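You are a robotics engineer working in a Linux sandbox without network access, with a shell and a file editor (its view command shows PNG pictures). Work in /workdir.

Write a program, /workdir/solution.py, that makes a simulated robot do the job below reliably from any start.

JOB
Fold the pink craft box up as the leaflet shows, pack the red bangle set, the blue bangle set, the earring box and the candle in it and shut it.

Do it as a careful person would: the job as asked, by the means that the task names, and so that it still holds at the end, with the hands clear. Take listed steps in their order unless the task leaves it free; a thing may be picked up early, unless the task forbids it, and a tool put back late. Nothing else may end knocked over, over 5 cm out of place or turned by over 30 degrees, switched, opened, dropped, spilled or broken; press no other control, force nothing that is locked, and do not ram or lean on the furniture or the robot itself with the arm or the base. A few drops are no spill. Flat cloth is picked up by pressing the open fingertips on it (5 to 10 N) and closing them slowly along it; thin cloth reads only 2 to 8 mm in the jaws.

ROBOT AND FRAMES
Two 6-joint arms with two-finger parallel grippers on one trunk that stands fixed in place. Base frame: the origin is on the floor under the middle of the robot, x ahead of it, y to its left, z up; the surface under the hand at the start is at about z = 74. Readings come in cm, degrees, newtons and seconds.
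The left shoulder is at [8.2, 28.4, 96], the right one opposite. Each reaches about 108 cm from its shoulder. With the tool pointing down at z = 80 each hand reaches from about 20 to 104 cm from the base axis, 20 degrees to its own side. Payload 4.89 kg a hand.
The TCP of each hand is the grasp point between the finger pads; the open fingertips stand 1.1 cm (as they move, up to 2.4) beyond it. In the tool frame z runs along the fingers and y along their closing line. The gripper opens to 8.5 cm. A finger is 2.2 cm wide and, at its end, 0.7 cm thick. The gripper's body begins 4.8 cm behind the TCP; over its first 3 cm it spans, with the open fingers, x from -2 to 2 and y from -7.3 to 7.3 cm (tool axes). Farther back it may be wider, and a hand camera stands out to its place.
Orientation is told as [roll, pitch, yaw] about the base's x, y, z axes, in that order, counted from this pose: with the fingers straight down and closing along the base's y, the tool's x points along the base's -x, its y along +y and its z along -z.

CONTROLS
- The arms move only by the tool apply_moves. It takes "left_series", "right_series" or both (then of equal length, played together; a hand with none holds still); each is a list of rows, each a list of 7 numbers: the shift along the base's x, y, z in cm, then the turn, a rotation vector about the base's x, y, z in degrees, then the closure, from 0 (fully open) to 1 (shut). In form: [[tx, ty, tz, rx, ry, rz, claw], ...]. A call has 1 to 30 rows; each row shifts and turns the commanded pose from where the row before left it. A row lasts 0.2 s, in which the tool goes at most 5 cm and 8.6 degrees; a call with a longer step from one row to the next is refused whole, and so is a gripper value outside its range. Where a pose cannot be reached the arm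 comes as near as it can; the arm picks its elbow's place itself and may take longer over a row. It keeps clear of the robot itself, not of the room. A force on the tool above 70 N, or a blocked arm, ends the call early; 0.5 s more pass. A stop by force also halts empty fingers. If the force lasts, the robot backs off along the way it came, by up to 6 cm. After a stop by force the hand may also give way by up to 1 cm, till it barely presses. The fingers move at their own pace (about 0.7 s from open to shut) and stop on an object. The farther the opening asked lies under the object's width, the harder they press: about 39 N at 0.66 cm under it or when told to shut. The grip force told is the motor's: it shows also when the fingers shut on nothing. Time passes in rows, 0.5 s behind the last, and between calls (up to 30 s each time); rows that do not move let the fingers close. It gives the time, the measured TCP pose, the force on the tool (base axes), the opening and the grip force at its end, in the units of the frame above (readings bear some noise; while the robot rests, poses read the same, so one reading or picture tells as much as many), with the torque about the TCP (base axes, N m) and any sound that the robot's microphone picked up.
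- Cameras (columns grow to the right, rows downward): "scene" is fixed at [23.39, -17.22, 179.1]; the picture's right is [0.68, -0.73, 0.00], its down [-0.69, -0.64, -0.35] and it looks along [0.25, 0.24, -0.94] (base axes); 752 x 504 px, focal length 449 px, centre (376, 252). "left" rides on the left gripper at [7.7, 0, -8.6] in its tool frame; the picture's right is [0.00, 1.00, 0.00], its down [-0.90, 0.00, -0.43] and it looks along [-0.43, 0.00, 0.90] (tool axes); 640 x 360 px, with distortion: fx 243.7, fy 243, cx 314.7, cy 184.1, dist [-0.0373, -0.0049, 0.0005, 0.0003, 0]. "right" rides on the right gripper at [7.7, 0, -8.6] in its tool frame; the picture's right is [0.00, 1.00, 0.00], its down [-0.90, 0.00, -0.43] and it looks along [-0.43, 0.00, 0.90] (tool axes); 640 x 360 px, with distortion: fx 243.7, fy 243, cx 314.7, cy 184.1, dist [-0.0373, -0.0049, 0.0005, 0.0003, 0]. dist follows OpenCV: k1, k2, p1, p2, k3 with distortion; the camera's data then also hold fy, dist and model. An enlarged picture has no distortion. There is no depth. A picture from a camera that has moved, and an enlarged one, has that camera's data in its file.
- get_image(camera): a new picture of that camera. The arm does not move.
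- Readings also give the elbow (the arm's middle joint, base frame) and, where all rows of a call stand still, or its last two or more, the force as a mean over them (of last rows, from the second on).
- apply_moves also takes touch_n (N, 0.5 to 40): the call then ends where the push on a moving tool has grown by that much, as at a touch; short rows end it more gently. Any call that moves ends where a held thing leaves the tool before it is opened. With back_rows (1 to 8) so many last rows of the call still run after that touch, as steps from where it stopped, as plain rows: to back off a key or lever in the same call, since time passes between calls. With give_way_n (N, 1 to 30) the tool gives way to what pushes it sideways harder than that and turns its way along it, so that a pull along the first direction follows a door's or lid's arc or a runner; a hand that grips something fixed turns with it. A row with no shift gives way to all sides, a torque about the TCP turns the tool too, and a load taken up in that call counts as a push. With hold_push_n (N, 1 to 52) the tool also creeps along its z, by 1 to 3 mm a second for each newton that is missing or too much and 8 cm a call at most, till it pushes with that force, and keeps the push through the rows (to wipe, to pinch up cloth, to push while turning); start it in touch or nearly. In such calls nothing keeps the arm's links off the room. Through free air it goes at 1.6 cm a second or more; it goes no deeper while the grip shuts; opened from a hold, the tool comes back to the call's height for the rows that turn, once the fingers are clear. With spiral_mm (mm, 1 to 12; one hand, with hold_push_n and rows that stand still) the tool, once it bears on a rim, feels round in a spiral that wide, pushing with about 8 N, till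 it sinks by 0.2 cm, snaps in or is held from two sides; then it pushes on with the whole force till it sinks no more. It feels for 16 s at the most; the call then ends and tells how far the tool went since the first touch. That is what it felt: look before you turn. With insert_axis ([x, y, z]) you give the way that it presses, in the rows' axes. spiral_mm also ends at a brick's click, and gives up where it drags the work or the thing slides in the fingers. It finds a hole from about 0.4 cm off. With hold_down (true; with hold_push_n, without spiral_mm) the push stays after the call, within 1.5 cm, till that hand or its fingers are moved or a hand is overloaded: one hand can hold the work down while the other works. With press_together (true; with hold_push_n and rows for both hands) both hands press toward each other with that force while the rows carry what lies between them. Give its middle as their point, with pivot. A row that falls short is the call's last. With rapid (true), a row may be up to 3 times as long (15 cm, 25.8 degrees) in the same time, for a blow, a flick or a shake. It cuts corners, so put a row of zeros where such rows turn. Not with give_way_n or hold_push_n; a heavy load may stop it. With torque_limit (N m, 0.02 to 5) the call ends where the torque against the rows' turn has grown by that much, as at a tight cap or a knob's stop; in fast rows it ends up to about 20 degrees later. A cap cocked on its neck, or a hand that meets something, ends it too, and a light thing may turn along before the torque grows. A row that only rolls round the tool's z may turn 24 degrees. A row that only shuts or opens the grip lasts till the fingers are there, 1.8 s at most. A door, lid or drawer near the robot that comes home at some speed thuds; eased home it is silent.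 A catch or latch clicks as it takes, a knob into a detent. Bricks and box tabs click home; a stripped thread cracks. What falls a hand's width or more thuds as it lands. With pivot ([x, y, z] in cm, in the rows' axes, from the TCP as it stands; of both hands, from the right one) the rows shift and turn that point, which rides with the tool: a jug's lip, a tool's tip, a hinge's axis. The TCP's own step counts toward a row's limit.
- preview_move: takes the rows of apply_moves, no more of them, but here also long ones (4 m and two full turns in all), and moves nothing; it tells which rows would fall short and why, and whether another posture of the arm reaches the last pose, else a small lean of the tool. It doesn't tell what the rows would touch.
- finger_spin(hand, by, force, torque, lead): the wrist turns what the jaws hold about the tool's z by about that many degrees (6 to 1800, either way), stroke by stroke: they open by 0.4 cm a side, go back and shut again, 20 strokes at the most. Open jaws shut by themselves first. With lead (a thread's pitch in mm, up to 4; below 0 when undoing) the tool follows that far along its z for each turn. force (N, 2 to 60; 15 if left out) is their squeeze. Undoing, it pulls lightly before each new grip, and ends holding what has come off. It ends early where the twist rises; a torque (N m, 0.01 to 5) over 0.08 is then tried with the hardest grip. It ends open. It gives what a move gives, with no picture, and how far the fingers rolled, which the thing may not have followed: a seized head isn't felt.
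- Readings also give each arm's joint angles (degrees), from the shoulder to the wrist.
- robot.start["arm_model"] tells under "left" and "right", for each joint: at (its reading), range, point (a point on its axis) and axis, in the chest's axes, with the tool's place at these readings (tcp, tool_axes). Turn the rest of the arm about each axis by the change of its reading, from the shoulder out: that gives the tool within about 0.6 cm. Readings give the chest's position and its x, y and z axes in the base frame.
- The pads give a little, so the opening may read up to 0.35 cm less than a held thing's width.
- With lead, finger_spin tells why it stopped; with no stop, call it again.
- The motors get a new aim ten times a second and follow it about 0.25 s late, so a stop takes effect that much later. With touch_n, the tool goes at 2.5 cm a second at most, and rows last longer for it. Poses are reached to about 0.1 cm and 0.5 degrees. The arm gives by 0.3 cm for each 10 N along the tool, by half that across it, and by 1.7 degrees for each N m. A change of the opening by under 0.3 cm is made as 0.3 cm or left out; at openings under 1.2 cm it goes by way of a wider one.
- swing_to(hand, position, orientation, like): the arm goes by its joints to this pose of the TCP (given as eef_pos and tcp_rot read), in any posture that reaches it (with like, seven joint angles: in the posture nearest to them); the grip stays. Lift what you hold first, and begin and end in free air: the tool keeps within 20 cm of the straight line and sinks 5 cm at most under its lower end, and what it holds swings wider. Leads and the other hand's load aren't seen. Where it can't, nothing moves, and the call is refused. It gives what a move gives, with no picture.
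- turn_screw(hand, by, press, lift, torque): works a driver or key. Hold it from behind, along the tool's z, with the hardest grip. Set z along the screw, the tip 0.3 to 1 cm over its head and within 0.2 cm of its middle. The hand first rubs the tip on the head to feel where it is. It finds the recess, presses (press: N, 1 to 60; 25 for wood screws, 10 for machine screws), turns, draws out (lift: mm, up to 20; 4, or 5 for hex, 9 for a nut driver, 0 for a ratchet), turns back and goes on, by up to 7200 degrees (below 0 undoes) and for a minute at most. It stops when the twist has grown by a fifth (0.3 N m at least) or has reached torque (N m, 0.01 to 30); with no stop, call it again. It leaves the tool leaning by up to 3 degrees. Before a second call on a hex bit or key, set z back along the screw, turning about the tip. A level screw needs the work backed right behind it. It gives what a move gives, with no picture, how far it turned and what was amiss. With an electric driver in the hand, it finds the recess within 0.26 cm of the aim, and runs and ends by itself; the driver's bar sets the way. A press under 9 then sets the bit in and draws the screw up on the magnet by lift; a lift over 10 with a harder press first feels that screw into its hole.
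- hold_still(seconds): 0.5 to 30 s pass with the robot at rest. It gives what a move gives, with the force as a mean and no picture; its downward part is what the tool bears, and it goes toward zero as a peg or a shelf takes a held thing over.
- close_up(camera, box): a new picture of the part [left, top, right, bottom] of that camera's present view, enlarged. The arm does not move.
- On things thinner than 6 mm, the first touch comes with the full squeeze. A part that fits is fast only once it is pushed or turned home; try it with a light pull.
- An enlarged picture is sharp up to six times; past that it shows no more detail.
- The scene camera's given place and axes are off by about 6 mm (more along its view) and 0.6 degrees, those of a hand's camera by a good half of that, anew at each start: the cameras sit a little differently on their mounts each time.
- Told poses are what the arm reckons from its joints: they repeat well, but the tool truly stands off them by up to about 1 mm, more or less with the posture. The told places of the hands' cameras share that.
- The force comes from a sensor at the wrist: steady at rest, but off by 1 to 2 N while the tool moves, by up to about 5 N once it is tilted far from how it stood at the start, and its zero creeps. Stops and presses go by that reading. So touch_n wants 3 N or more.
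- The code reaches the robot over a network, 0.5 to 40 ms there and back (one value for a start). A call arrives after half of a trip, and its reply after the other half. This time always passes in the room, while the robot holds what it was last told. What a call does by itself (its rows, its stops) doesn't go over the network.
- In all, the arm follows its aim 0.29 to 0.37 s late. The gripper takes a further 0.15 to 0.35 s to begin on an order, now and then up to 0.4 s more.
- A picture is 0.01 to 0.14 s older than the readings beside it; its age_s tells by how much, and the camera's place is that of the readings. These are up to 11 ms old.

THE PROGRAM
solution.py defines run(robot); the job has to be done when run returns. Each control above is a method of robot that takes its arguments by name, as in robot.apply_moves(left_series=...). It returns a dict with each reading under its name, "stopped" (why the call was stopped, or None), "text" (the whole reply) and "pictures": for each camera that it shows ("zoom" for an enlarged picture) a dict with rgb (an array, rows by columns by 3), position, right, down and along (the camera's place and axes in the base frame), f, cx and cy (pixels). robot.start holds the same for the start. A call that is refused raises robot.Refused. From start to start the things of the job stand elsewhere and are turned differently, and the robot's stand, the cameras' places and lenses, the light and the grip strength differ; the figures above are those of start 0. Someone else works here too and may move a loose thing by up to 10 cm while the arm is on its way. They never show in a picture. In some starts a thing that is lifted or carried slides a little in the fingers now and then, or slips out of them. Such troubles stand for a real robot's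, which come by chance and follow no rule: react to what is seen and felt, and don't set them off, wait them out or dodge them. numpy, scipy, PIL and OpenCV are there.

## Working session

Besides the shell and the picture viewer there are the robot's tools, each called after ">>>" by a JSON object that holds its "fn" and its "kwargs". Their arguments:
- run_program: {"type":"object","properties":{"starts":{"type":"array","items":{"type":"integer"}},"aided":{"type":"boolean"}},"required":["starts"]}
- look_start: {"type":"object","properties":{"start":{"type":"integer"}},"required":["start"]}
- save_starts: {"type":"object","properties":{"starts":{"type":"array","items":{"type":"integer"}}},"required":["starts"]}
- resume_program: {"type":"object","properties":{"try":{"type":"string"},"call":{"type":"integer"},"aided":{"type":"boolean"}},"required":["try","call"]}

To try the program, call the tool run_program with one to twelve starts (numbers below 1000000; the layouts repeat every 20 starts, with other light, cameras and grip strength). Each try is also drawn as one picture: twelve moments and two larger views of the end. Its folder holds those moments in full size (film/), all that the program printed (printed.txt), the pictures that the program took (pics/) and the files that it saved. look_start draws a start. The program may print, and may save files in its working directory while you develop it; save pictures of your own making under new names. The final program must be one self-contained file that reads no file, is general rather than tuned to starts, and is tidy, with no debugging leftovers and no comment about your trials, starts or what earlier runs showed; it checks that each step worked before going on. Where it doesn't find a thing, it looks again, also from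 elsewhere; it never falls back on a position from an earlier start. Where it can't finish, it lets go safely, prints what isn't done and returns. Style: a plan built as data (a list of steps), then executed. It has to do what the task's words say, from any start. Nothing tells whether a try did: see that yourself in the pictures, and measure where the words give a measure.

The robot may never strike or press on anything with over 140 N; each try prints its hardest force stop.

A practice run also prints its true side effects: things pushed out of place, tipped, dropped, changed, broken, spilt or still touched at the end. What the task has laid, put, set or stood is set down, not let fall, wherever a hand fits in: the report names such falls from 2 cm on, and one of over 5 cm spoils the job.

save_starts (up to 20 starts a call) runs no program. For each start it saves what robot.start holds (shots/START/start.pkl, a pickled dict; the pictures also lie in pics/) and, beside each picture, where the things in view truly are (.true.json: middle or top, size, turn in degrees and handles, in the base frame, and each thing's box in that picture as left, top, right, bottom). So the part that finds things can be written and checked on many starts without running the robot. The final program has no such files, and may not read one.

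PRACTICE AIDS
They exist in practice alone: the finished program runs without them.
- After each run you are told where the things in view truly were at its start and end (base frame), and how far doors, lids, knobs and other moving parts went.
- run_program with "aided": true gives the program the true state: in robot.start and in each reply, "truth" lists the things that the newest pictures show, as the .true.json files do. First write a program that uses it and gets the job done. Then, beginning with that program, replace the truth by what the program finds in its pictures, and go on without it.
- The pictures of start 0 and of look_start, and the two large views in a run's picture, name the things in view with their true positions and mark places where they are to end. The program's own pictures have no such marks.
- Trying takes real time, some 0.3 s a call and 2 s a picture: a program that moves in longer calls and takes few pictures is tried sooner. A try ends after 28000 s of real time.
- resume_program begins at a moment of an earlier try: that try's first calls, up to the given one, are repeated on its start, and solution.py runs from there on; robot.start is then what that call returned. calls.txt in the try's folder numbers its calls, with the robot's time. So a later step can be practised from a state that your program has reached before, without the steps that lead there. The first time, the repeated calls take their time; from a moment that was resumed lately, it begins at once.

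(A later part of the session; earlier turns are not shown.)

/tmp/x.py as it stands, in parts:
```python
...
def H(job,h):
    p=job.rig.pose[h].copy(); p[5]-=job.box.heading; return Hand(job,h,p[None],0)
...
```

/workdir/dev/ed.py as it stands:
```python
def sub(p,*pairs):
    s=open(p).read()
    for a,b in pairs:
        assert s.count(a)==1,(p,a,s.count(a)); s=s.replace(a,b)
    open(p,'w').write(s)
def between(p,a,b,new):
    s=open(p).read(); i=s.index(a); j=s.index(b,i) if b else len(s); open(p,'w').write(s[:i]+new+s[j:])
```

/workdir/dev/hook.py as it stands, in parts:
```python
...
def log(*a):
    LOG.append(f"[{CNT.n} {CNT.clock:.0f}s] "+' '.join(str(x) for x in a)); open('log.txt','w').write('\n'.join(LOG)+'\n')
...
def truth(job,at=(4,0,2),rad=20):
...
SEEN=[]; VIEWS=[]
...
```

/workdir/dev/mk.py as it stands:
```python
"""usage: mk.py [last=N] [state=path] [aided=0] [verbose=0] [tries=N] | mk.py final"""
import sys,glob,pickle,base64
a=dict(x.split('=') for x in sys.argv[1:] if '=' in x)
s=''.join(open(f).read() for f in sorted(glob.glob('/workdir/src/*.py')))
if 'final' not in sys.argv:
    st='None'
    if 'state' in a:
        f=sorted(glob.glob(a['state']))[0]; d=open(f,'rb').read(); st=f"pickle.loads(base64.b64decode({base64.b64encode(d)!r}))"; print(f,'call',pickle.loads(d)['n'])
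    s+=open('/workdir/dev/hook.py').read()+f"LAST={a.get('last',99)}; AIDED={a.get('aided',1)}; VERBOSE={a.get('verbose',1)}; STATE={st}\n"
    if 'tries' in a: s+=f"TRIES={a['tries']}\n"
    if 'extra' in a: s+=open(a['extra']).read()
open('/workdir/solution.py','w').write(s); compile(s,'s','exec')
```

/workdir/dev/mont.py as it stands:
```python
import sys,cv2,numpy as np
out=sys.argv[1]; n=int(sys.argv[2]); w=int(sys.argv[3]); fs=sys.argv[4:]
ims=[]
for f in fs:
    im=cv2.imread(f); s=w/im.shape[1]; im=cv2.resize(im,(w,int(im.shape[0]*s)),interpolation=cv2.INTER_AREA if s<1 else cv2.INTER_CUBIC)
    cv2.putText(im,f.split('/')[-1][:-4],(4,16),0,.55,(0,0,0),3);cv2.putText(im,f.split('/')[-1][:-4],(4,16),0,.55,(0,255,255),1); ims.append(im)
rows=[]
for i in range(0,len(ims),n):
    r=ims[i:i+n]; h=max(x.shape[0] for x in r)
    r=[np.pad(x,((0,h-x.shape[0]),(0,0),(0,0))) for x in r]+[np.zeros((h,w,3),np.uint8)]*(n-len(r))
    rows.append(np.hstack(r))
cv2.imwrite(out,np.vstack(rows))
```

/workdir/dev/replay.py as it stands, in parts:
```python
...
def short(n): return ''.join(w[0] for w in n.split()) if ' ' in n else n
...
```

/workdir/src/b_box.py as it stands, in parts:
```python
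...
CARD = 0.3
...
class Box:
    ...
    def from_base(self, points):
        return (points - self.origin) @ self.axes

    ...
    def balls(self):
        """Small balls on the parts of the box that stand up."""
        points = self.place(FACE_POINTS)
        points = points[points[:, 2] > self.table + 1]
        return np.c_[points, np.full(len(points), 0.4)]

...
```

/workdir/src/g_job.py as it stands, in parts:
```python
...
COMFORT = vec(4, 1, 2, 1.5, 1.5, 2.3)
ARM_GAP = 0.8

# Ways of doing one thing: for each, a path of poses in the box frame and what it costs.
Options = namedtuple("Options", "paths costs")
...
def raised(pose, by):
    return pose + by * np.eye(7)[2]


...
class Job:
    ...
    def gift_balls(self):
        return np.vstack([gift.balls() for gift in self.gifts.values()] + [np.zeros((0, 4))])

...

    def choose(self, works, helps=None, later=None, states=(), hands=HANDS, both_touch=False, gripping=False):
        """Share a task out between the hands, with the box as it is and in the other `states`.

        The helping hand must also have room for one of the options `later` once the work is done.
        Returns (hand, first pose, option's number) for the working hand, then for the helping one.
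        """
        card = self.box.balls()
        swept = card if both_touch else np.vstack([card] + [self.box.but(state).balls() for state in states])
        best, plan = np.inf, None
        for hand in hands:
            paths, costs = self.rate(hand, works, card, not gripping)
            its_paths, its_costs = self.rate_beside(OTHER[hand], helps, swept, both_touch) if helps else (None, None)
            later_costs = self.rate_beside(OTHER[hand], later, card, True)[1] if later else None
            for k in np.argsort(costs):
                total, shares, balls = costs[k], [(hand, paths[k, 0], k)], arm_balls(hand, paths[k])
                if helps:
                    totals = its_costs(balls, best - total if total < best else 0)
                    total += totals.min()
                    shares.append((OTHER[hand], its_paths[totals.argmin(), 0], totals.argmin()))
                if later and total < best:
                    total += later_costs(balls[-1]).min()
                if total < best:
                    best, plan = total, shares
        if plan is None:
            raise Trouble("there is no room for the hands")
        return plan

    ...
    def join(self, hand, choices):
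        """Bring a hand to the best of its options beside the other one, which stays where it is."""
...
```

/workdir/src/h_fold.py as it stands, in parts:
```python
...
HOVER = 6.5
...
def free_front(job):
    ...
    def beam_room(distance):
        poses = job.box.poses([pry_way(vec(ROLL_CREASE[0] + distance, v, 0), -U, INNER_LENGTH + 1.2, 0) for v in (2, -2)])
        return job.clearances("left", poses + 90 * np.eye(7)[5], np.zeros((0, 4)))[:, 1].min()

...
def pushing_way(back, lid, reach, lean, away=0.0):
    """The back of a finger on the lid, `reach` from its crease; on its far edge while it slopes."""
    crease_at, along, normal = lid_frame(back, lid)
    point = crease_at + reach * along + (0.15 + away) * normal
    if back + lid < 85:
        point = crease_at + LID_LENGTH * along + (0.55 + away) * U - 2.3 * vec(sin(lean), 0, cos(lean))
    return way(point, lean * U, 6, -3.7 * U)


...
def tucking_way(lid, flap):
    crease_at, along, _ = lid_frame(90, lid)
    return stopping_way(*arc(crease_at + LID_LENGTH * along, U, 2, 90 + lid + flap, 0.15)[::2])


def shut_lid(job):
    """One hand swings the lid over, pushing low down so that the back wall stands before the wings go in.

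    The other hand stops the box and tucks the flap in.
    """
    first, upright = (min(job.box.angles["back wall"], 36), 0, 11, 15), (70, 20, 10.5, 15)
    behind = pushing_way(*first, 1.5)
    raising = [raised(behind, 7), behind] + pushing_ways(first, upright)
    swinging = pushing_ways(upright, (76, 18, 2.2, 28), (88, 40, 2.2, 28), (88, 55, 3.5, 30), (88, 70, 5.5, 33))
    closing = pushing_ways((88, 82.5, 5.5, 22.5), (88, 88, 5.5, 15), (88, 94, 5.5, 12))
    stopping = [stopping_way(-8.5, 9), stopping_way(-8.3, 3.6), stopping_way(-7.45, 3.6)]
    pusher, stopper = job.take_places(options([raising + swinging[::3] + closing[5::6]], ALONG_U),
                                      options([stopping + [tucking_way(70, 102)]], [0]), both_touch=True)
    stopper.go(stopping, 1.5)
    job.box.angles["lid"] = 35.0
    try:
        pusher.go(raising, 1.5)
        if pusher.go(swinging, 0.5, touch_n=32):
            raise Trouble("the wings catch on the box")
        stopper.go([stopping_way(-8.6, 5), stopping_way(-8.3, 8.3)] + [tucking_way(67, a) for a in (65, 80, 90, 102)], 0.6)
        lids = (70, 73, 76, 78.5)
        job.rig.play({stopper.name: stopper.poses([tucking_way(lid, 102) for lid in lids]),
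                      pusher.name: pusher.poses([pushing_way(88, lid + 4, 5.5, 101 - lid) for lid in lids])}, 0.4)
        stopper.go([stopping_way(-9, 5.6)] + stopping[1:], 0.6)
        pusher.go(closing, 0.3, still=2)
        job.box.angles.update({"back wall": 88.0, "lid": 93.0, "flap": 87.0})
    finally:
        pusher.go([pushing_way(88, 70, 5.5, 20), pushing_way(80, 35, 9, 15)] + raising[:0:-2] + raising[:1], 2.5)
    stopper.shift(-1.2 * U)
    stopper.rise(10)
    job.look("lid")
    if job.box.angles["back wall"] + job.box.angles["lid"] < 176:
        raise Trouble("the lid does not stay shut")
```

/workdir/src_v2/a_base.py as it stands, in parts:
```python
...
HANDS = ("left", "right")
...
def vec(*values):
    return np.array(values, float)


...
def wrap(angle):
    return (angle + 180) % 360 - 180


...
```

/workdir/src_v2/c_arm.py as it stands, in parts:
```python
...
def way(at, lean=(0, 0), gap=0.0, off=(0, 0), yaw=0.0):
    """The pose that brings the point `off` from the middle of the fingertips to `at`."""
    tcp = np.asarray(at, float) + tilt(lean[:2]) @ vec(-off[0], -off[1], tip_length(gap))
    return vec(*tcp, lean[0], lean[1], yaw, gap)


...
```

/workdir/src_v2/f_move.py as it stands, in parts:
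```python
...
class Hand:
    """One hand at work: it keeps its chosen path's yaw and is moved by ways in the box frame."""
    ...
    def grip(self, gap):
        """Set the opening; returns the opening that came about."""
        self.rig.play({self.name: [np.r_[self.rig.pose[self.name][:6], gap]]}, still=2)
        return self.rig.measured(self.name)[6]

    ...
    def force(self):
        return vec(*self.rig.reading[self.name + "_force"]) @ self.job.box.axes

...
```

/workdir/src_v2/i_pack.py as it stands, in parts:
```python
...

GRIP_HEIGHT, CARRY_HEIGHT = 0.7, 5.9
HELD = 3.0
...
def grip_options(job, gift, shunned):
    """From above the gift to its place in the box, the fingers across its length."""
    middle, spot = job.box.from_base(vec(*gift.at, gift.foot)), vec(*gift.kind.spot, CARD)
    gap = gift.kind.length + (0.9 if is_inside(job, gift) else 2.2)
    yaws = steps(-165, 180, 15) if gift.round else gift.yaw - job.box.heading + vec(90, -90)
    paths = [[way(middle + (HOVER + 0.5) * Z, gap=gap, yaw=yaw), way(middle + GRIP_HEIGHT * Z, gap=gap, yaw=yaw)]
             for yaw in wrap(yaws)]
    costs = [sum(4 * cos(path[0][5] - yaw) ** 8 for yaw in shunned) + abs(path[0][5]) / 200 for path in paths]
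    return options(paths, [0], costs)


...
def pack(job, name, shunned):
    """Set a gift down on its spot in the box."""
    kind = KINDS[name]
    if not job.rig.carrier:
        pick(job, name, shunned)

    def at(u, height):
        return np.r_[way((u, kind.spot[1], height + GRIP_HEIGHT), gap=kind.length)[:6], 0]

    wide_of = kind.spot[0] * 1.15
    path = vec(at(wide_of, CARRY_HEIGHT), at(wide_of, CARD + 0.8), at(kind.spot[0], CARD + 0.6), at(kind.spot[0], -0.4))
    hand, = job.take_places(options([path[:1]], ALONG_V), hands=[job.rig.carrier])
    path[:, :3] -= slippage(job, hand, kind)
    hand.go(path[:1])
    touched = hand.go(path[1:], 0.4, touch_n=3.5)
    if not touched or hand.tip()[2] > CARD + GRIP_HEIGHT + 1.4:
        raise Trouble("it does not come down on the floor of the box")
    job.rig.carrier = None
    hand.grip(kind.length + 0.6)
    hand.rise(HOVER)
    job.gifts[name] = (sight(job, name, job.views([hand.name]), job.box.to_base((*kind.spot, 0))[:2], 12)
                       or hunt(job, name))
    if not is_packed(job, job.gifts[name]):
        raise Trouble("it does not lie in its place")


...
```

>>> {"fn": "resume_program", "kwargs": {"try": "043_start6", "call": 280, "aided": true}}

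```text
start 6: the program ran to its end; ended at 655 s after 123 calls; force stops 0; side effects: none; picture: runs/044_start6/film.png
truly, at the start (base frame, cm): pink craft box middle [42.7, 1.1, 74.1], turned -58.0 degrees; bangle set middle [30.5, 17.1, 74.9], turned 176.0 degrees; pink craft box inside top [42.8, 1.2, 74.3], turned -58.0 degrees; bangle set middle [54.0, -20.2, 74.9], turned -69.0 degrees; earring box middle [32.8, 27.9, 74.9], turned -161.0 degrees; candle middle [39.4, -20.7, 74.9], turned -65.0 degrees; pearl coil middle [55.6, -33.4, 74.5], turned 170.0 degrees; pearl coil middle [49.0, -33.4, 74.5], turned 40.0 degrees; pink craft box right side middle [48.2, -7.8, 74.1], turned to 0.0 degrees (shut 90.0, open 0.0); pink craft box right front ear middle [39.9, -12.8, 74.1], turned to -0.0 degrees (shut 90.0, open 0.0); pearl coil middle [42.4, -33.4, 74.5], turned 110.0 degrees; pink craft box right back ear middle [56.1, -2.8, 74.1], turned to 0.0 degrees (shut 90.0, open 0.0); pearl coil middle [55.6, -40.0, 74.5], turned -80.0 degrees; pink craft box lid flap middle [65.5, 15.2, 74.1], turned to 0.0 degrees (shut 90.0, open 0.0); pearl coil middle [49.0, -40.0, 74.5], turned -150.0 degrees; pink craft box left lid wing middle [53.6, 18.9, 74.1], turned to 0.0 degrees (shut 90.0, open 0.0)
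truly, at the end (base frame, cm): pink craft box middle [40.6, -0.7, 74.1], turned -58.0 degrees; bangle set middle [37.5, 1.3, 75.2], turned -152.0 degrees; pink craft box inside top [40.7, -0.6, 74.3], turned -58.0 degrees; bangle set middle [44.8, -2.2, 75.2], turned -71.0 degrees; earring box middle [41.6, 4.1, 75.2], turned 122.0 degrees; candle middle [40.2, -5.2, 75.2], turned -65.0 degrees; pink craft box wall top middle [34.7, -4.3, 78.7], turned to 89.5 degrees (shut 90.0, open 0.0); pink craft box lid flap middle [45.6, 2.5, 91.5], turned to 55.8 degrees (shut 90.0, open 0.0); pink craft box front wall middle [34.4, -4.5, 76.4], turned to 89.4 degrees (shut 90.0, open 0.0); pink craft box inner wall middle [35.1, -4.1, 76.4], turned to 89.6 degrees (shut 90.0, open 0.0); pink craft box lid middle [48.0, 3.9, 84.2], turned to 48.3 degrees (shut 90.0, open 0.0); pink craft box right lid wing middle [50.5, -3.3, 84.2], turned to 97.2 degrees (shut 90.0, open 0.0); pink craft box left lid wing middle [42.7, 9.4, 84.2], turned to 97.5 degrees (shut 90.0, open 0.0); pink craft box right side middle [44.8, -7.6, 76.4], turned to 90.4 degrees (shut 90.0, open 0.0); pink craft box left side middle [36.3, 6.2, 76.4], turned to 90.6 degrees (shut 90.0, open 0.0); pink craft box right back ear middle [49.3, -1.8, 76.4], turned to 89.0 degrees (shut 90.0, open 0.0)
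truly, parts that move: pink craft box right side turns from 90 (shut) to 0 (open) degrees: 0 at the start, 0 to 92.1 on the way, 90.4 at the end; pink craft box right front ear turns from 90 (shut) to 0 (open) degrees: -0 at the start, -0.9 to 126.4 on the way, 89.6 at the end; pink craft box right back ear turns from 90 (shut) to 0 (open) degrees: 0 at the start, -1 to 172 on the way, 89 at the end; pink craft box lid flap turns from 90 (shut) to 0 (open) degrees: 0 at the start, 0 to 123.9 on the way, 55.8 at the end; pink craft box left lid wing turns from 90 (shut) to 0 (open) degrees: 0 at the start, 0 to 172 on the way, 97.5 at the end; pink craft box left side turns from 90 (shut) to 0 (open) degrees: 73.3 at the start, 57.6 to 91.4 on the way, 90.6 at the end; pink craft box left front ear turns from 90 (shut) to 0 (open) degrees: -0.7 at the start, -0.7 to 125.5 on the way, 89.6 at the end; pink craft box left back ear turns from 90 (shut) to 0 (open) degrees: -0.8 at the start, -0.8 to 172 on the way, 89.5 at the end
shut the lid: the lid does not stay shut
shut the lid: there is no room for the hands
Not done: shut the lid; take the hands away
```

```bash
cd /workdir; awk '/STEP 14/{f=1} /STEP 22/{f=0} !f||!/  mv /' runs/044_start6/log.txt | cut -c1-230
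```

```text
[281 486s] STEP 13 set the box on its floor real 520
[281 486s]  plan r [ 5.35 -8.15 13.87 18.25  0.    0.    2.6 ] 0.0s
[282 490s]    mv r 15 [ 5.33 -8.22 13.95] F [ 0.47  0.18 -0.1 ] w 2.55 0.1
[285 490s]  look [] [39.95 -1.12 31.94] err [ 0.35 -0.07  0.04] floor=37 fw=90/89 wt=90/92 iw=90/87 bw=37 flap=63/65 ls=90 lfe=90/90 lbe=92 lw=97/98 rs=90/91 rfe=90/90 rbe=92/90 rw=98/98
[286 491s]    mv r 4 [ 3.65 -8.08  8.63] F [ 0.23  0.56 -0.3 ] w 2.55 0.1
[287 493s]    mv r 3 [ 3.64 -8.07  8.62] F [ 0.09  0.53 -0.2 ] w 0.29 18.1
[288 496s]    mv r 10 [-0.72 -8.1   4.86] F [0.7  0.74 0.2 ] w 0.29 17.6
[289 498s]    mv r 3 [-0.72 -8.1   4.87] F [0.68 0.52 0.7 ] w 2.61 0.0
[290 499s]    mv r 3 [-2.44 -8.11 10.04] F [0.07 0.31 0.3 ] w 2.61 0.0
[293 499s]  look ['floor'] [39.94 -1.01 31.42] err [ 0.1  -0.12  0.04] floor=-1 fw=90/89 wt=90/92 iw=90/87 bw=34/35 flap=61/65 ls=90 lfe=90/90 lbe=94 lw=97/98 rs=90/91 rfe=90 rbe=92/90 rw=99/98
[293 499s] STEP 14 pack the red bangle set real 542
[293 499s]  plan l [  1.27  20.37   8.33   0.     0.   -30.     7.8 ] 0.1s
[295 504s]  gift red bangle set 0 [ 1.36 20.41] 0.67 err [-0.04  0.01] z 74.9 tilt 0  [295]
[299 511s]  plan l [-2.64  3.2   8.54  0.    0.    0.    0.  ] 0.0s
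[304 516s]  look [] [39.95 -1.05 31.73] err [ 0.11 -0.08 -0.22] fw=90/89 wt=90/92 iw=90/87 bw=35/35 flap=61 ls=90/91 lfe=90 lbe=92/90 lw=97/98 rs=90/91 rfe=90 rbe=92/90 rw=99
[305 516s]  gift red bangle set 5.9 [-2.11  3.18] 0.56 err [0.48 0.25] z 81.5 tilt 0  [305]
[310 524s]  gift red bangle set 0 [-2.73  3.28] 0.59 err [-0.    0.01] z 75.2 tilt 0  [310]
[310 524s]  gift red bangle set 0.3 [-2.94  3.37] 0.66 err [-0.22 -0.03] z 75.2 tilt 0  [310]
[310 524s] STEP 15 pack the blue bangle set real 578
[310 524s]  plan r [  1.07 -24.85   8.33   0.     0.     0.     7.8 ] 0.1s
[312 527s]  gift blue bangle set 0 [  1.8  -23.53] 0.76 err [-0.14  0.09] z 74.9 tilt 0  [312]
[312 527s]  plan r [  1.8  -23.53   8.33   0.     0.     0.     7.8 ] 0.1s
[314 528s]  gift blue bangle set 0 [  1.82 -23.52] 0.77 err [-0.14  0.1 ] z 74.9 tilt 0  [314]
[318 535s]  plan r [ 3.01 -3.2   8.54  0.    0.    0.    0.  ] 0.0s
[323 540s]  look [] [39.79 -1.   31.32] err [ 0.16 -0.08 -0.05] fw=90/89 wt=90/92 iw=90/87 bw=35/35 flap=63 ls=90/91 lfe=90 lbe=91/90 lw=97 rs=90/91 rfe=90 rbe=90/90 rw=98/98
[324 540s]  gift blue bangle set 5.9 [ 3.61 -3.35] 0.62 err [0.41 0.21] z 81.4 tilt 0  [324]
[329 549s]  gift blue bangle set 0 [ 2.31 -3.2 ] 0.55 err [0.02 0.17] z 75.2 tilt 0  [329]
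[329 549s]  gift blue bangle set 0.3 [ 2.15 -3.19] 0.53 err [-0.12  0.09] z 75.2 tilt 0  [329]
[329 549s] STEP 16 pack the earring box real 617
[329 549s]  plan l [ 8.85 28.45  8.46  0.    0.   78.99  7.4 ] 0.0s
[331 553s]  gift earring box 0 [ 8.97 28.34] 0.95 err [-0.08 -0.02] z 74.9 tilt 0 -0.2 [331]
[335 560s]  plan l [3.79 3.5  8.62 0.   0.   0.   0.  ] 0.0s
[340 566s]  look [] [39.83 -1.09 31.42] err [ 0.16 -0.06 -0.09] fw=90/89 wt=90/92 iw=90/87 bw=35/35 flap=63 ls=90/91 lfe=90 lbe=91/90 lw=98/98 rs=90/91 rfe=90 rbe=89/90 rw=98
[341 566s]  gift earring box 5.9 [4.22 3.75] 0.93 err [0.28 0.31] z 81.3 tilt 0 -0.5 [341]
[346 575s]  gift earring box 0 [3.  3.6] 0.93 err [0.12 0.15] z 75.2 tilt 0 -0.5 [346]
[346 575s]  gift earring box 0.3 [2.85 3.6 ] 0.93 err [-0.01  0.06] z 75.2 tilt 0 -0.5 [346]
[346 575s] STEP 17 pack the candle real 648
[346 575s]  plan r [-10.85 -16.49   8.59   0.     0.     0.     7.  ] 0.1s
[348 578s]  gift candle 0 [-10.82 -16.4 ] 0.67 err [-0.25 -0.02] z 74.9 tilt 0  [348]
[352 584s]  plan r [-3.1  -3.6   8.69  0.    0.    0.    0.  ] 0.0s
[357 589s]  look [] [39.87 -1.   31.41] err [ 0.09 -0.03 -0.14] fw=90/89 wt=90/92 iw=90/87 bw=35/35 flap=63 ls=90/91 lfe=90 lbe=91/90 lw=97 rs=90/91 rfe=90 rbe=91/90 rw=98/98
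[358 589s]  gift candle 5.9 [-2.74 -3.52] 0.8 err [0.16 0.17] z 81.2 tilt 0  [358]
[363 598s]  gift candle 0 [-3.01 -3.62] 0.64 err [-0.12  0.04] z 75.2 tilt 0  [363]
[363 598s]  gift candle 0.3 [-3.18 -3.63] 0.56 err [-0.26 -0.05] z 75.2 tilt 0  [363]
[363 598s] STEP 18 see that the red bangle set is still in real 676
[363 598s]  plan r [ 0.    0.   20.05  0.    0.    0.    8.52] 0.0s
[365 599s]  gift red bangle set 0 [-2.83  3.2 ] 0.53 err [-0.01  0.06] z 75.2 tilt 0  [365]
[365 599s]  gift red bangle set 0.3 [-2.92  3.18] 0.6 err [-0.08 -0.  ] z 75.2 tilt 0  [365]
[365 599s] STEP 19 see that the blue bangle set is still in real 678
[365 599s]  plan r [ 0.    0.   20.05  0.    0.    0.    8.52] 0.0s
[366 599s]  gift blue bangle set 0 [ 2.3  -3.69] 0.39 err [ 0.15 -0.05] z 75.2 tilt 0  [366]
[366 599s]  gift blue bangle set 0.3 [ 2.2  -3.64] 0.39 err [ 0.04 -0.06] z 75.2 tilt 0  [366]
[366 599s] STEP 20 see that the earring box is still in real 679
[366 599s]  plan r [ 0.    0.   20.05  0.    0.    0.    8.52] 0.0s
[367 599s]  gift earring box 0 [2.79 3.5 ] 0.96 err [0.02 0.15] z 75.2 tilt 0 0.1 [367]
[367 599s]  gift earring box 0.3 [2.67 3.46] 0.95 err [-0.06  0.05] z 75.2 tilt 0 0.2 [367]
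[367 599s] STEP 21 see that the candle is still in real 680
[367 599s]  plan r [ 0.    0.   20.05  0.    0.    0.    8.52] 0.0s
[368 599s]  gift candle 0 [-3.04 -3.78] 0.66 err [-0.06 -0.11] z 75.2 tilt 0  [368]
[368 599s]  gift candle 0.3 [-3.1  -3.75] 0.61 err [-0.12 -0.11] z 75.2 tilt 0  [368]
[368 599s] STEP 22 shut the lid real 681
[368 599s]  plan l [ 27.17   0.    16.05  15.     0.   -90.     6.  ] r [ -9.89   0.     9.61 -20.     0.     0.     8.52] 0.0s
[369 604s]    mv l 14 [27.13 -0.09 16.06] F [-0.75  0.11  0.1 ] w 6.09 0.0
[370 605s]    mv r 5 [-9.85  0.01  9.58] F [0.54 0.49 0.4 ] w 8.53 0.0
[373 605s]  look [] [39.86 -1.13 31.71] err [ 0.16 -0.01 -0.02] fw=90/89 wt=90/92 iw=90/87 bw=34 flap=63/65 ls=90/91 lfe=90/90 lbe=92 lw=97/98 rs=90/90 rfe=90 rbe=91 rw=96/98
[374 607s]    mv r 6 [-8.86  0.02  4.22] F [0.74 0.25 0.1 ] w 8.53 0.1
[375 612s]    mv l 19 [12.99  0.08 15.68] F [ 0.24 -0.38  0.3 ] w 6.09 0.0
[376 620s]    mv l 30 [10.26  0.03  6.41] F [ 3.03 -0.23  4.5 ] w 6.0 1.1
[377 623s]    mv l 12 [6.49 0.06 6.39] F [ 3.65 -0.37  1.4 ] w 6.47 0.0
[378 627s]    mv r 16 [-7.18  0.06  8.56] F [-7.67 -0.43  1.7 ] w 8.53 0.1
[379 630s]    mv l 8 [6.31 0.01 6.08] F [ 5.67 -0.33  4.6 ] w 6.44 4.1
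[379 630s]    mv r 8 [-7.57  0.06  5.89] F [-6.75  0.88  0.5 ] w 8.53 0.1
[380 631s] STOP stopped in row 5 (left hand): the held thing left the tool; the commanded pose is now the measured one
[380 631s]    mv r 12 [-9.75  0.14  6.15] F [ 0.7   0.75 -0.3 ] w 8.53 0.0
[381 633s]    mv r 8 [-8.93 -0.    4.13] F [-2.82 -0.38  0.4 ] w 8.53 0.2
[382 637s]    mv l 14 [ 5.83 -0.03  6.02] F [-1.62 -2.05 10.8 ] w 6.41 5.7
[383 638s] STOP stopped in row 4 (left hand): the held thing left the tool; the commanded pose is now the measured one
[383 638s]    mv l 19 [ 7.32  0.03 10.04] F [-0.87  0.3   0.  ] w 5.89 0.0
[384 642s]    mv l 16 [27.16 -0.04 16.03] F [-0.43  0.26 -0.2 ] w 5.89 0.1
[385 643s]    mv r 1 [-10.05  -0.02   4.2 ] F [0.35 0.37 0.4 ] w 8.53 0.0
[386 645s]    mv r 5 [-10.09  -0.02  14.15] F [ 0.09 -0.05  0.1 ] w 8.53 0.1
[389 645s]  look ['lid'] [40.44 -0.82 31.74] err [ 0.18  0.04 -0.16] fw=90/89 wt=90/90 iw=90/90 bw=60 lid=37/48 flap=87/56 ls=90/91 lfe=90 lbe=92 lw=96/98 rs=90/90 rfe=90 rbe=91/89 rw=99/97
[389 645s] TROUBLE the lid does not stay shut
[390 648s]    mv l 2 [26.46  0.05 19.05] F [-1.03  0.05 -0.6 ] w 5.89 0.0
[391 649s]    mv r 2 [-10.72   0.03  17.14] F [ 0.01  0.58 -0.2 ] w 8.53 0.1
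[394 649s]  look ['lid', 'flap'] [40.45 -0.78 31.94] err [ 0.16  0.02 -0.37] fw=90/89 wt=90/90 iw=90/90 bw=53 lid=46/48 flap=57/56 ls=90/91 lfe=90 lbe=92 lw=97/98 rs=90/90 rfe=90 rbe=91/89 rw=98/97
[396 649s]  gift red bangle set 0 [-1.4   3.62] 0.5 err [-0.15  0.24] z 75.2 tilt 0  [395, 396]
[396 649s]  gift red bangle set 0.3 [-1.73  3.39] 0.7 err [-0.31 -0.13] z 75.2 tilt 0  [395, 396]
[396 649s]  gift blue bangle set 0 [ 3.55 -3.49] 0.38 err [0.51 0.33] z 75.2 tilt 0  [395, 396]
[396 649s]  gift blue bangle set 0.3 [ 2.81 -3.43] 0.36 err [-0.15 -0.  ] z 75.2 tilt 0  [395, 396]
[396 649s]  gift earring box 0 [5.22 3.71] 0.86 err [1.32 1.03] z 75.2 tilt 0 -1.0 [395, 396]
[396 649s]  gift earring box 0.3 [5.01 3.68] 0.83 err [1.16 0.89] z 75.2 tilt 0 0.2 [395, 396]
[396 649s]  gift candle 0 [-2.78 -3.62] 0.56 err [-0.19 -0.13] z 75.2 tilt 0  [395, 396]
[396 649s]  gift candle 0.3 [-3.09 -3.57] 0.53 err [-0.48 -0.24] z 75.2 tilt 0  [395, 396]
[396 649s] STEP 22 shut the lid real 770
[396 649s] TROUBLE there is no room for the hands
[397 652s]    mv l 2 [26.45 -0.07 21.96] F [-0.79 -0.33  0.2 ] w 5.89 0.0
[398 653s]    mv r 2 [-10.7    0.06  20.19] F [ 0.58  0.93 -0.4 ] w 8.53 0.1
[401 653s]  look ['lid', 'flap'] [40.45 -0.8  31.87] err [ 0.16  0.03 -0.29] fw=90/89 wt=90/90 iw=90/90 bw=52 lid=48/48 flap=56/56 ls=90/91 lfe=90 lbe=92 lw=97/98 rs=90/90 rfe=90 rbe=91/89 rw=98/97
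[403 653s]  gift red bangle set 0 [-1.36  3.59] 0.49 err [-0.09  0.23] z 75.2 tilt 0  [402, 403]
[403 653s]  gift red bangle set 0.3 [-1.7   3.38] 0.65 err [-0.27 -0.13] z 75.2 tilt 0  [402, 403]
[403 653s]  gift blue bangle set 0 [ 5.11 -3.33] 0.09 err [1.75 1.27] z 75.2 tilt 0  [402, 403]
[403 653s]  gift blue bangle set 0.3 [ 7.11 -3.69] 0.25 err [3.64 2.02] z 75.2 tilt 0  [402, 403]
[403 653s]  gift earring box 0 [5.09 3.7 ] 0.86 err [1.22 0.93] z 75.2 tilt 0 -0.7 [402, 403]
[403 653s]  gift earring box 0.3 [4.61 3.66] 0.81 err [0.84 0.64] z 75.2 tilt 0 -1.1 [402, 403]
[403 653s]  gift candle 0 [-2.79 -3.62] 0.62 err [-0.2  -0.15] z 75.2 tilt 0  [402, 403]
[403 653s]  gift candle 0.3 [-3.05 -3.57] 0.6 err [-0.45 -0.25] z 75.2 tilt 0  [402, 403]
[403 653s] END real 779
```

```bash
cd /workdir; cat > /tmp/e.py <<'EOF'
exec(open('dev/ed.py').read())
sub('src/g_job.py',('''hands=HANDS, both_touch=False, gripping=False):''','''hands=HANDS, both_touch=False, gripping=False, card=None):'''),
('''        card = self.box.balls()
        swept''','''        card = self.box.balls() if card is None else card
        swept'''))
sub('src/h_fold.py',('tucking_way(70, 102)]], [0]), both_touch=True)','tucking_way(70, 102)]], [0]), both_touch=True, card=NOTHING)'),('90 * np.eye(7)[5], np.zeros((0, 4)))','90 * np.eye(7)[5], NOTHING)'))
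sub('src/g_job.py',('+ [np.zeros((0, 4))])','+ [NOTHING])'),('ARM_GAP = 0.8\n','ARM_GAP = 0.8\nNOTHING = np.zeros((0, 4))\n'))
sub('src/i_pack.py',('GRIP_HEIGHT, CARRY_HEIGHT = 0.7, 5.9','GRIP_HEIGHT, CARRY_HEIGHT = 0.25, 6.0'),
('''    middle, spot = job.box.from_base(vec(*gift.at, gift.foot)), vec(*gift.kind.spot, CARD)
''','''    grip = way(job.box.from_base(vec(*gift.at, gift.foot + GRIP_HEIGHT)), gap=gift.kind.length)
'''),
('''    paths = [[way(middle + (HOVER + 0.5) * Z, gap=gap, yaw=yaw), way(middle + GRIP_HEIGHT * Z, gap=gap, yaw=yaw)]
             for yaw in wrap(yaws)]
''','''    paths = [[raised(np.r_[grip[:5], yaw, gap], height) for height in (HOVER, 0)] for yaw in wrap(yaws)]
'''),('"""From above the gift to its place in the box, the fingers across its length."""','"""Down over the gift, the fingers across its length; the yaws `shunned` have failed before."""'),
('GRIP_HEIGHT + 1.4:','GRIP_HEIGHT + 1.5:'))
EOF
python /tmp/e.py; cat > dev/e15.py <<'EOF'
exec_names=('back wall','lid','flap','left side','right side','left back ear','right back ear','left wing','right wing')
def TT(job,tag):
    ang={}; SEEN.clear(); z=''
    for cam in ('left','right'):
        for t in CNT.get_image(camera=cam).get('truth') or []:
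            if 'now' in t: ang[t['name'][15:].replace('lid flap','flap').replace('lid wing','wing')]=t['now']
            if t['name']=='pink craft box': z=(t['centre'][2],t['tilt'])
    tp,a=truth(job,(2,0,4),13); ang.update(a)
    log(' T',tag,' '.join(f"{short(n)}={ang[n]:.1f}" for n in exec_names if n in ang),tp,z,*[f"{h[0]} F{H(job,h).force()}" for h in HANDS])
_go=Hand.go
def go(self,ways,speed=2.0,still=0,**o):
    if len(ways)==24 or (len(ways)==6 and speed==.6):
        n=6 if len(ways)==24 else 2
        for k in range(0,len(ways),n):
            r=_go(self,ways[k:k+n],speed,0,**o); TT(self.job,k)
        return r
    r=_go(self,ways,speed,still,**o)
    if len(ways)==3 and speed==.6 or speed==.3: TT(self.job,'x')
    return r
Hand.go=go
EOF
cat dev/xlib.py dev/e15.py > /tmp/x.py; python dev/mk.py state='runs/044_start6/state22_368*' extra=/tmp/x.py verbose=1 last=22 tries=1
```

```text
runs/044_start6/state22_368.pkl call 368
```

>>> {"fn": "resume_program", "kwargs": {"try": "044_start6", "call": 368, "aided": true}}

```text
start 6: the program ran to its end; ended at 652 s after 59 calls; force stops 0; side effects: none; picture: runs/045_start6/film.png
truly, at the start (base frame, cm): pink craft box middle [42.7, 1.1, 74.1], turned -58.0 degrees; bangle set middle [30.5, 17.1, 74.9], turned 176.0 degrees; pink craft box inside top [42.8, 1.2, 74.3], turned -58.0 degrees; bangle set middle [54.0, -20.2, 74.9], turned -69.0 degrees; earring box middle [32.8, 27.9, 74.9], turned -161.0 degrees; candle middle [39.4, -20.7, 74.9], turned -65.0 degrees; pearl coil middle [55.6, -33.4, 74.5], turned 170.0 degrees; pearl coil middle [49.0, -33.4, 74.5], turned 40.0 degrees; pink craft box right side middle [48.2, -7.8, 74.1], turned to 0.0 degrees (shut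 90.0, open 0.0); pink craft box right front ear middle [39.9, -12.8, 74.1], turned to -0.0 degrees (shut 90.0, open 0.0); pearl coil middle [42.4, -33.4, 74.5], turned 110.0 degrees; pink craft box right back ear middle [56.1, -2.8, 74.1], turned to 0.0 degrees (shut 90.0, open 0.0); pearl coil middle [55.6, -40.0, 74.5], turned -80.0 degrees; pink craft box lid flap middle [65.5, 15.2, 74.1], turned to 0.0 degrees (shut 90.0, open 0.0); pearl coil middle [49.0, -40.0, 74.5], turned -150.0 degrees; pink craft box left lid wing middle [53.6, 18.9, 74.1], turned to 0.0 degrees (shut 90.0, open 0.0)
truly, at the end (base frame, cm): pink craft box middle [32.7, -5.5, 74.1], turned -58.0 degrees; bangle set middle [29.2, -3.8, 75.2], turned -152.0 degrees; pink craft box inside top [32.8, -5.4, 74.3], turned -58.0 degrees; bangle set middle [37.1, -6.9, 75.2], turned -71.0 degrees; earring box middle [33.6, -0.8, 75.2], turned 122.0 degrees; candle middle [32.5, -9.9, 75.2], turned -64.0 degrees; pink craft box wall top middle [26.9, -9.1, 78.7], turned to 90.5 degrees (shut 90.0, open 0.0); pink craft box inner wall middle [27.2, -8.9, 76.4], turned to 88.6 degrees (shut 90.0, open 0.0); pink craft box front wall middle [26.6, -9.3, 76.4], turned to 89.4 degrees (shut 90.0, open 0.0); pink craft box lid flap middle [45.3, 2.3, 90.9], turned to 64.6 degrees (shut 90.0, open 0.0); pink craft box lid middle [43.8, 1.4, 83.5], turned to 17.2 degrees (shut 90.0, open 0.0); pink craft box left lid wing middle [38.7, 7.0, 84.5], turned to 97.7 degrees (shut 90.0, open 0.0); pink craft box right lid wing middle [46.6, -5.7, 84.5], turned to 97.4 degrees (shut 90.0, open 0.0); pink craft box left side middle [28.4, 1.4, 76.4], turned to 90.6 degrees (shut 90.0, open 0.0); pink craft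 box right side middle [37.0, -12.4, 76.4], turned to 90.4 degrees (shut 90.0, open 0.0); pink craft box left back ear middle [35.4, 2.8, 76.4], turned to 92.8 degrees (shut 90.0, open 0.0)
truly, parts that move: pink craft box right side turns from 90 (shut) to 0 (open) degrees: 0 at the start, 0 to 91 on the way, 90.4 at the end; pink craft box right front ear turns from 90 (shut) to 0 (open) degrees: -0 at the start, -0 to -0 on the way, -0 at the end; pink craft box right back ear turns from 90 (shut) to 0 (open) degrees: 0 at the start, 0 to 98.1 on the way, 92.5 at the end; pink craft box lid flap turns from 90 (shut) to 0 (open) degrees: 0 at the start, 0 to 65 on the way, 64.6 at the end; pink craft box left lid wing turns from 90 (shut) to 0 (open) degrees: 0 at the start, 0 to 97.9 on the way, 97.7 at the end; pink craft box back wall turns from 90 (shut) to 0 (open) degrees: 36.5 at the start, 34.8 to 90.9 on the way, 47.3 at the end; pink craft box left back ear turns from 90 (shut) to 0 (open) degrees: 90 at the start, 90 to 98.1 on the way, 92.8 at the end; pink craft box lid turns from 90 (shut) to 0 (open) degrees: -0 at the start, -0.2 to 37.7 on the way, 17.2 at the end
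shut the lid: the lid does not stay shut
Not done: shut the lid
```

```bash
cd /workdir; cat runs/045_start6/log.txt | cut -c1-230; p=runs/045_start6/pics; python dev/mont.py /tmp/m.png 3 600 $(ls $p/*zoom.png | tail -10 | head -9)
```

```text
[369 600s] STEP 22 shut the lid real 142
[369 600s]  plan l [ 27.17   0.    16.05  15.     0.   -90.     6.  ] r [ -9.89   0.     9.61 -20.     0.     0.     8.52] 0.0s
[370 603s]    mv l 14 [27.2  -0.04 16.04] F [-0.56  0.23  0.1 ] w 6.09 0.0
[371 605s]    mv r 5 [-9.87 -0.01  9.63] F [ 0.62 -0.14  0.2 ] w 8.53 0.0
[374 605s]  look [] [39.84 -1.16 31.75] err [ 0.19 -0.   -0.07] fw=90/89 wt=90/92 iw=90/87 bw=34 flap=63/65 ls=90/91 lfe=90/90 lbe=91 lw=97/98 rs=90/90 rfe=90 rbe=91 rw=96/98
[375 607s]    mv r 6 [-8.78  0.03  4.16] F [0.07 0.31 0.4 ] w 8.53 0.0
[376 612s]    mv l 19 [12.86  0.   15.7 ] F [ 0.53 -0.09  0.6 ] w 6.09 0.1
[377 617s]    mv l 24 [12.42  0.04  6.6 ] F [-0.17  0.11  1.3 ] w 6.09 0.1
[380 617s]  T 0 bw=81.6 lid=5.0 lbe=90.0 rbe=90.0 lw=97.8 rw=97.5 [39.8  -1.13 31.58] (74.1, 0) l F[-0.17  0.11  1.3 ] r F[-0.75  0.7   0.8 ]
[381 620s]    mv l 6 [10.25 -0.03  6.49] F [2.58 0.17 4.2 ] w 5.97 0.9
[384 620s]  T 6 bw=90.7 lid=17.0 lbe=91.9 rbe=91.8 lw=97.8 rw=97.5 [39.8  -1.17 31.58] (74.1, 0) l F[2.58 0.17 4.2 ] r F[-2.23  0.2   0.5 ]
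[385 622s]    mv l 6 [ 8.86 -0.    6.59] F [ 3.31 -1.11  1.4 ] w 6.12 0.0
[388 622s]  T 12 bw=90.7 lid=20.7 lbe=93.2 rbe=93.2 lw=97.8 rw=97.5 [39.7  -1.2  31.92] (74.2, 0) l F[ 3.31 -1.11  1.4 ] r F[-4.03  0.14  0.6 ]
[389 624s]    mv l 6 [ 6.43 -0.01  6.4 ] F [ 3.92 -0.31  1.1 ] w 6.47 0.0
[392 624s]  T 18 bw=90.9 lid=37.7 lbe=98.1 rbe=98.1 lw=97.8 rw=97.5 [39.82 -1.19 31.24] (74.6, 4) l F[ 3.92 -0.31  1.1 ] r F[-5.69  0.11  0.8 ]
[393 627s]    mv r 10 [-9.68  0.06  8.92] F [ 0.45 -0.04  0.1 ] w 8.53 0.0
[396 627s]  T 0 bw=72.7 lid=21.8 lbe=93.1 rbe=92.8 lw=97.7 rw=97.5 [35.   -4.07 31.58] (74.1, 0) l F[-0.18 -0.48  0.6 ] r F[ 0.45 -0.04  0.1 ]
[397 629s]    mv r 4 [-7.64  0.02  8.84] F [-0.05 -0.09 -0.1 ] w 8.53 0.0
[400 629s]  T 2 bw=60.3 lid=19.7 ls=90.6 rs=90.5 lbe=92.8 rbe=92.5 rw=97.4 [32.88 -5.4  31.76] (74.1, 0) l F[ 0.23 -0.38  0.8 ] r F[-0.05 -0.09 -0.1 ]
[401 630s]    mv r 2 [-6.9   0.08  8.49] F [ 0.23  0.56 -0.2 ] w 8.53 0.0
[404 630s]  T 4 bw=60.3 lid=19.7 ls=90.6 rs=90.5 lbe=92.8 rbe=92.5 lw=97.7 rw=97.4 [32.87 -5.39 31.66] (74.1, 0) l F[ 0.13 -0.55  0.8 ] r F[ 0.23  0.56 -0.2 ]
[405 632s]    mv l 8 [6.01 0.04 5.92] F [-0.47 -0.18  0.7 ] w 6.0 0.0
[405 632s]    mv r 8 [-7.35  0.1   5.91] F [ 0.22 -0.02  0.2 ] w 8.53 0.1
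[406 636s]    mv r 12 [-8.76  0.11  4.16] F [ 0.06  0.67 -0.2 ] w 8.53 0.1
[409 636s]  T x bw=65.4 lid=20.2 ls=90.6 rs=90.5 lbe=92.8 rbe=92.5 [32.86 -5.4  31.85] (74.1, 0) l F[-0.48  0.18  0.8 ] r F[ 0.06  0.67 -0.2 ]
[410 639s]    mv l 14 [ 5.78 -0.    5.63] F [-0.09  0.05  0.2 ] w 6.0 0.1
[413 639s]  T x bw=70.1 lid=21.2 ls=90.6 rs=90.4 lbe=92.8 rbe=92.5 [32.72 -5.46 31.77] (74.1, 0) l F[-0.09  0.05  0.2 ] r F[ 0.01  0.58 -0.3 ]
[414 644s]    mv l 19 [27.13 -0.   15.94] F [-0.81 -0.55  0.3 ] w 6.0 0.1
[415 645s]    mv r 1 [-10.02   0.11   4.17] F [0.24 0.2  0.3 ] w 8.53 0.0
[416 646s]    mv r 5 [-10.05   0.11  14.12] F [-0.39  0.13 -0.3 ] w 8.53 0.0
[420 646s]  look ['lid'] [32.55 -5.59 32.46] err [ 0.17 -0.01 -0.53] fw=90/89 wt=90/90 iw=90/89 bw=89 lid=8/17 flap=86 ls=90/91 lfe=90/90 lbe=91/93 lw=97/98 rs=90/90 rfe=90 rbe=91/92 rw=96
[420 646s] TROUBLE the lid does not stay shut
[421 649s]    mv l 2 [35.64 -0.51 18.99] F [-0.66 -0.29  0.5 ] w 6.0 0.0
[422 650s]    mv r 2 [-1.49  0.05 17.14] F [ 0.02  0.22 -0.3 ] w 8.53 0.0
[425 650s]  look ['lid', 'flap'] [32.54 -5.56 31.87] err [ 0.17 -0.03  0.06] fw=90/89 wt=90/90 iw=90/89 bw=50 lid=14/17 flap=66/65 ls=90/91 lfe=90 lbe=91/93 lw=98/98 rs=90/90 rfe=90 rbe=91 rw=99/97
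[427 650s]  gift red bangle set 0 [-2.11  5.19] 0.21 err [-1.2   1.53] z 75.2 tilt 0  [426, 427]
[427 650s]  gift red bangle set 0.3 [-2.15  3.3 ] 0.62 err [-0.23 -0.1 ] z 75.2 tilt 0  [426, 427]
[427 650s]  gift blue bangle set 0 [ 3.37 -3.53] 0.51 err [0.16 0.12] z 75.2 tilt 0  [426, 427]
[427 650s]  gift blue bangle set 0.3 [ 3.11 -3.48] 0.5 err [-0.08  0.02] z 75.2 tilt 0  [426, 427]
[427 650s]  gift earring box 0 [3.56 3.63] 0.89 err [0.05 0.2 ] z 75.2 tilt 0 -1.6 [426, 427]
[427 650s]  gift earring box 0.3 [3.33 3.57] 0.89 err [-0.11  0.03] z 75.2 tilt 0 -1.5 [426, 427]
[427 650s]  gift candle 0 [-2.45 -3.72] 0.57 err [-0.08 -0.12] z 75.2 tilt 0  [426, 427]
[427 650s]  gift candle 0.3 [-2.61 -3.67] 0.53 err [-0.24 -0.16] z 75.2 tilt 0  [426, 427]
[427 650s] END real 262
```

View /tmp/m.png

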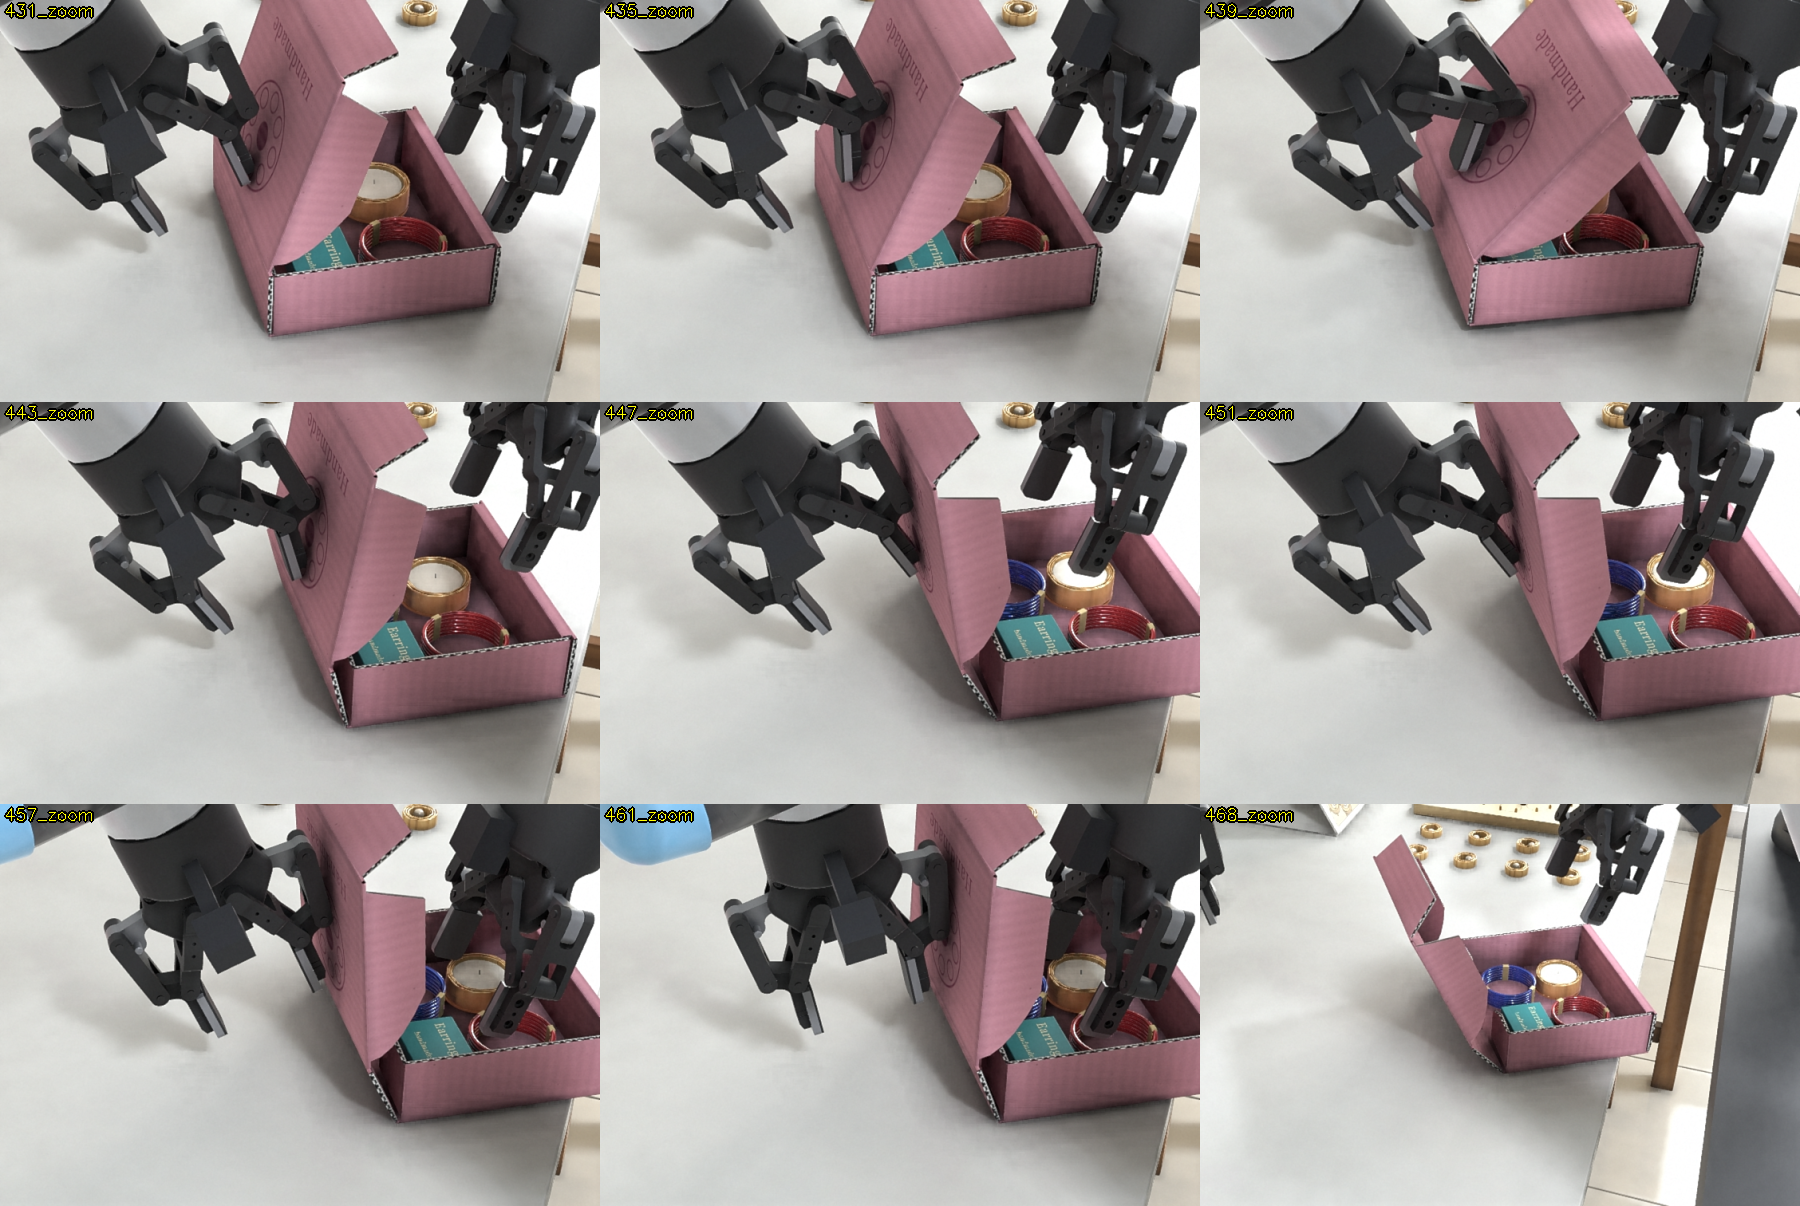

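```bash
cd /workdir; cat > /tmp/e.py <<'EOF'
exec(open('dev/ed.py').read())
sub('src/h_fold.py',('return way(point, lean * U, 6, -3.7 * U)','return way(point, lean * U, 0, -0.7 * U)'),
('(70, 20, 10.5, 15)','(72, 22, 10.5, 30)'),('(76, 18, 2.2, 28), (88, 40, 2.2, 28), (88, 55, 3.5, 30), (88, 70, 5.5, 33)','(78, 18, 2.2, 32), (88, 40, 2.2, 28), (88, 55, 3.5, 28), (88, 70, 5.5, 28)'),
('pushing_way(88, lid + 4, 5.5, 101 - lid)','pushing_way(88, lid + 4, 5.5, 98 - lid)'),('(88, 82.5, 5.5, 22.5)','(88, 82.5, 5.5, 19.5)'),
('pushing_way(80, 35, 9, 15)','pushing_way(80, 35, 9, 25)'),
('"""The back of a finger on the lid,','"""The back of the shut fingers on the lid,'))
EOF
python /tmp/e.py; python dev/mk.py state='runs/044_start6/state22_396*' extra=/tmp/x.py verbose=1 last=22 tries=1
```

```text
runs/044_start6/state22_396.pkl call 396
```

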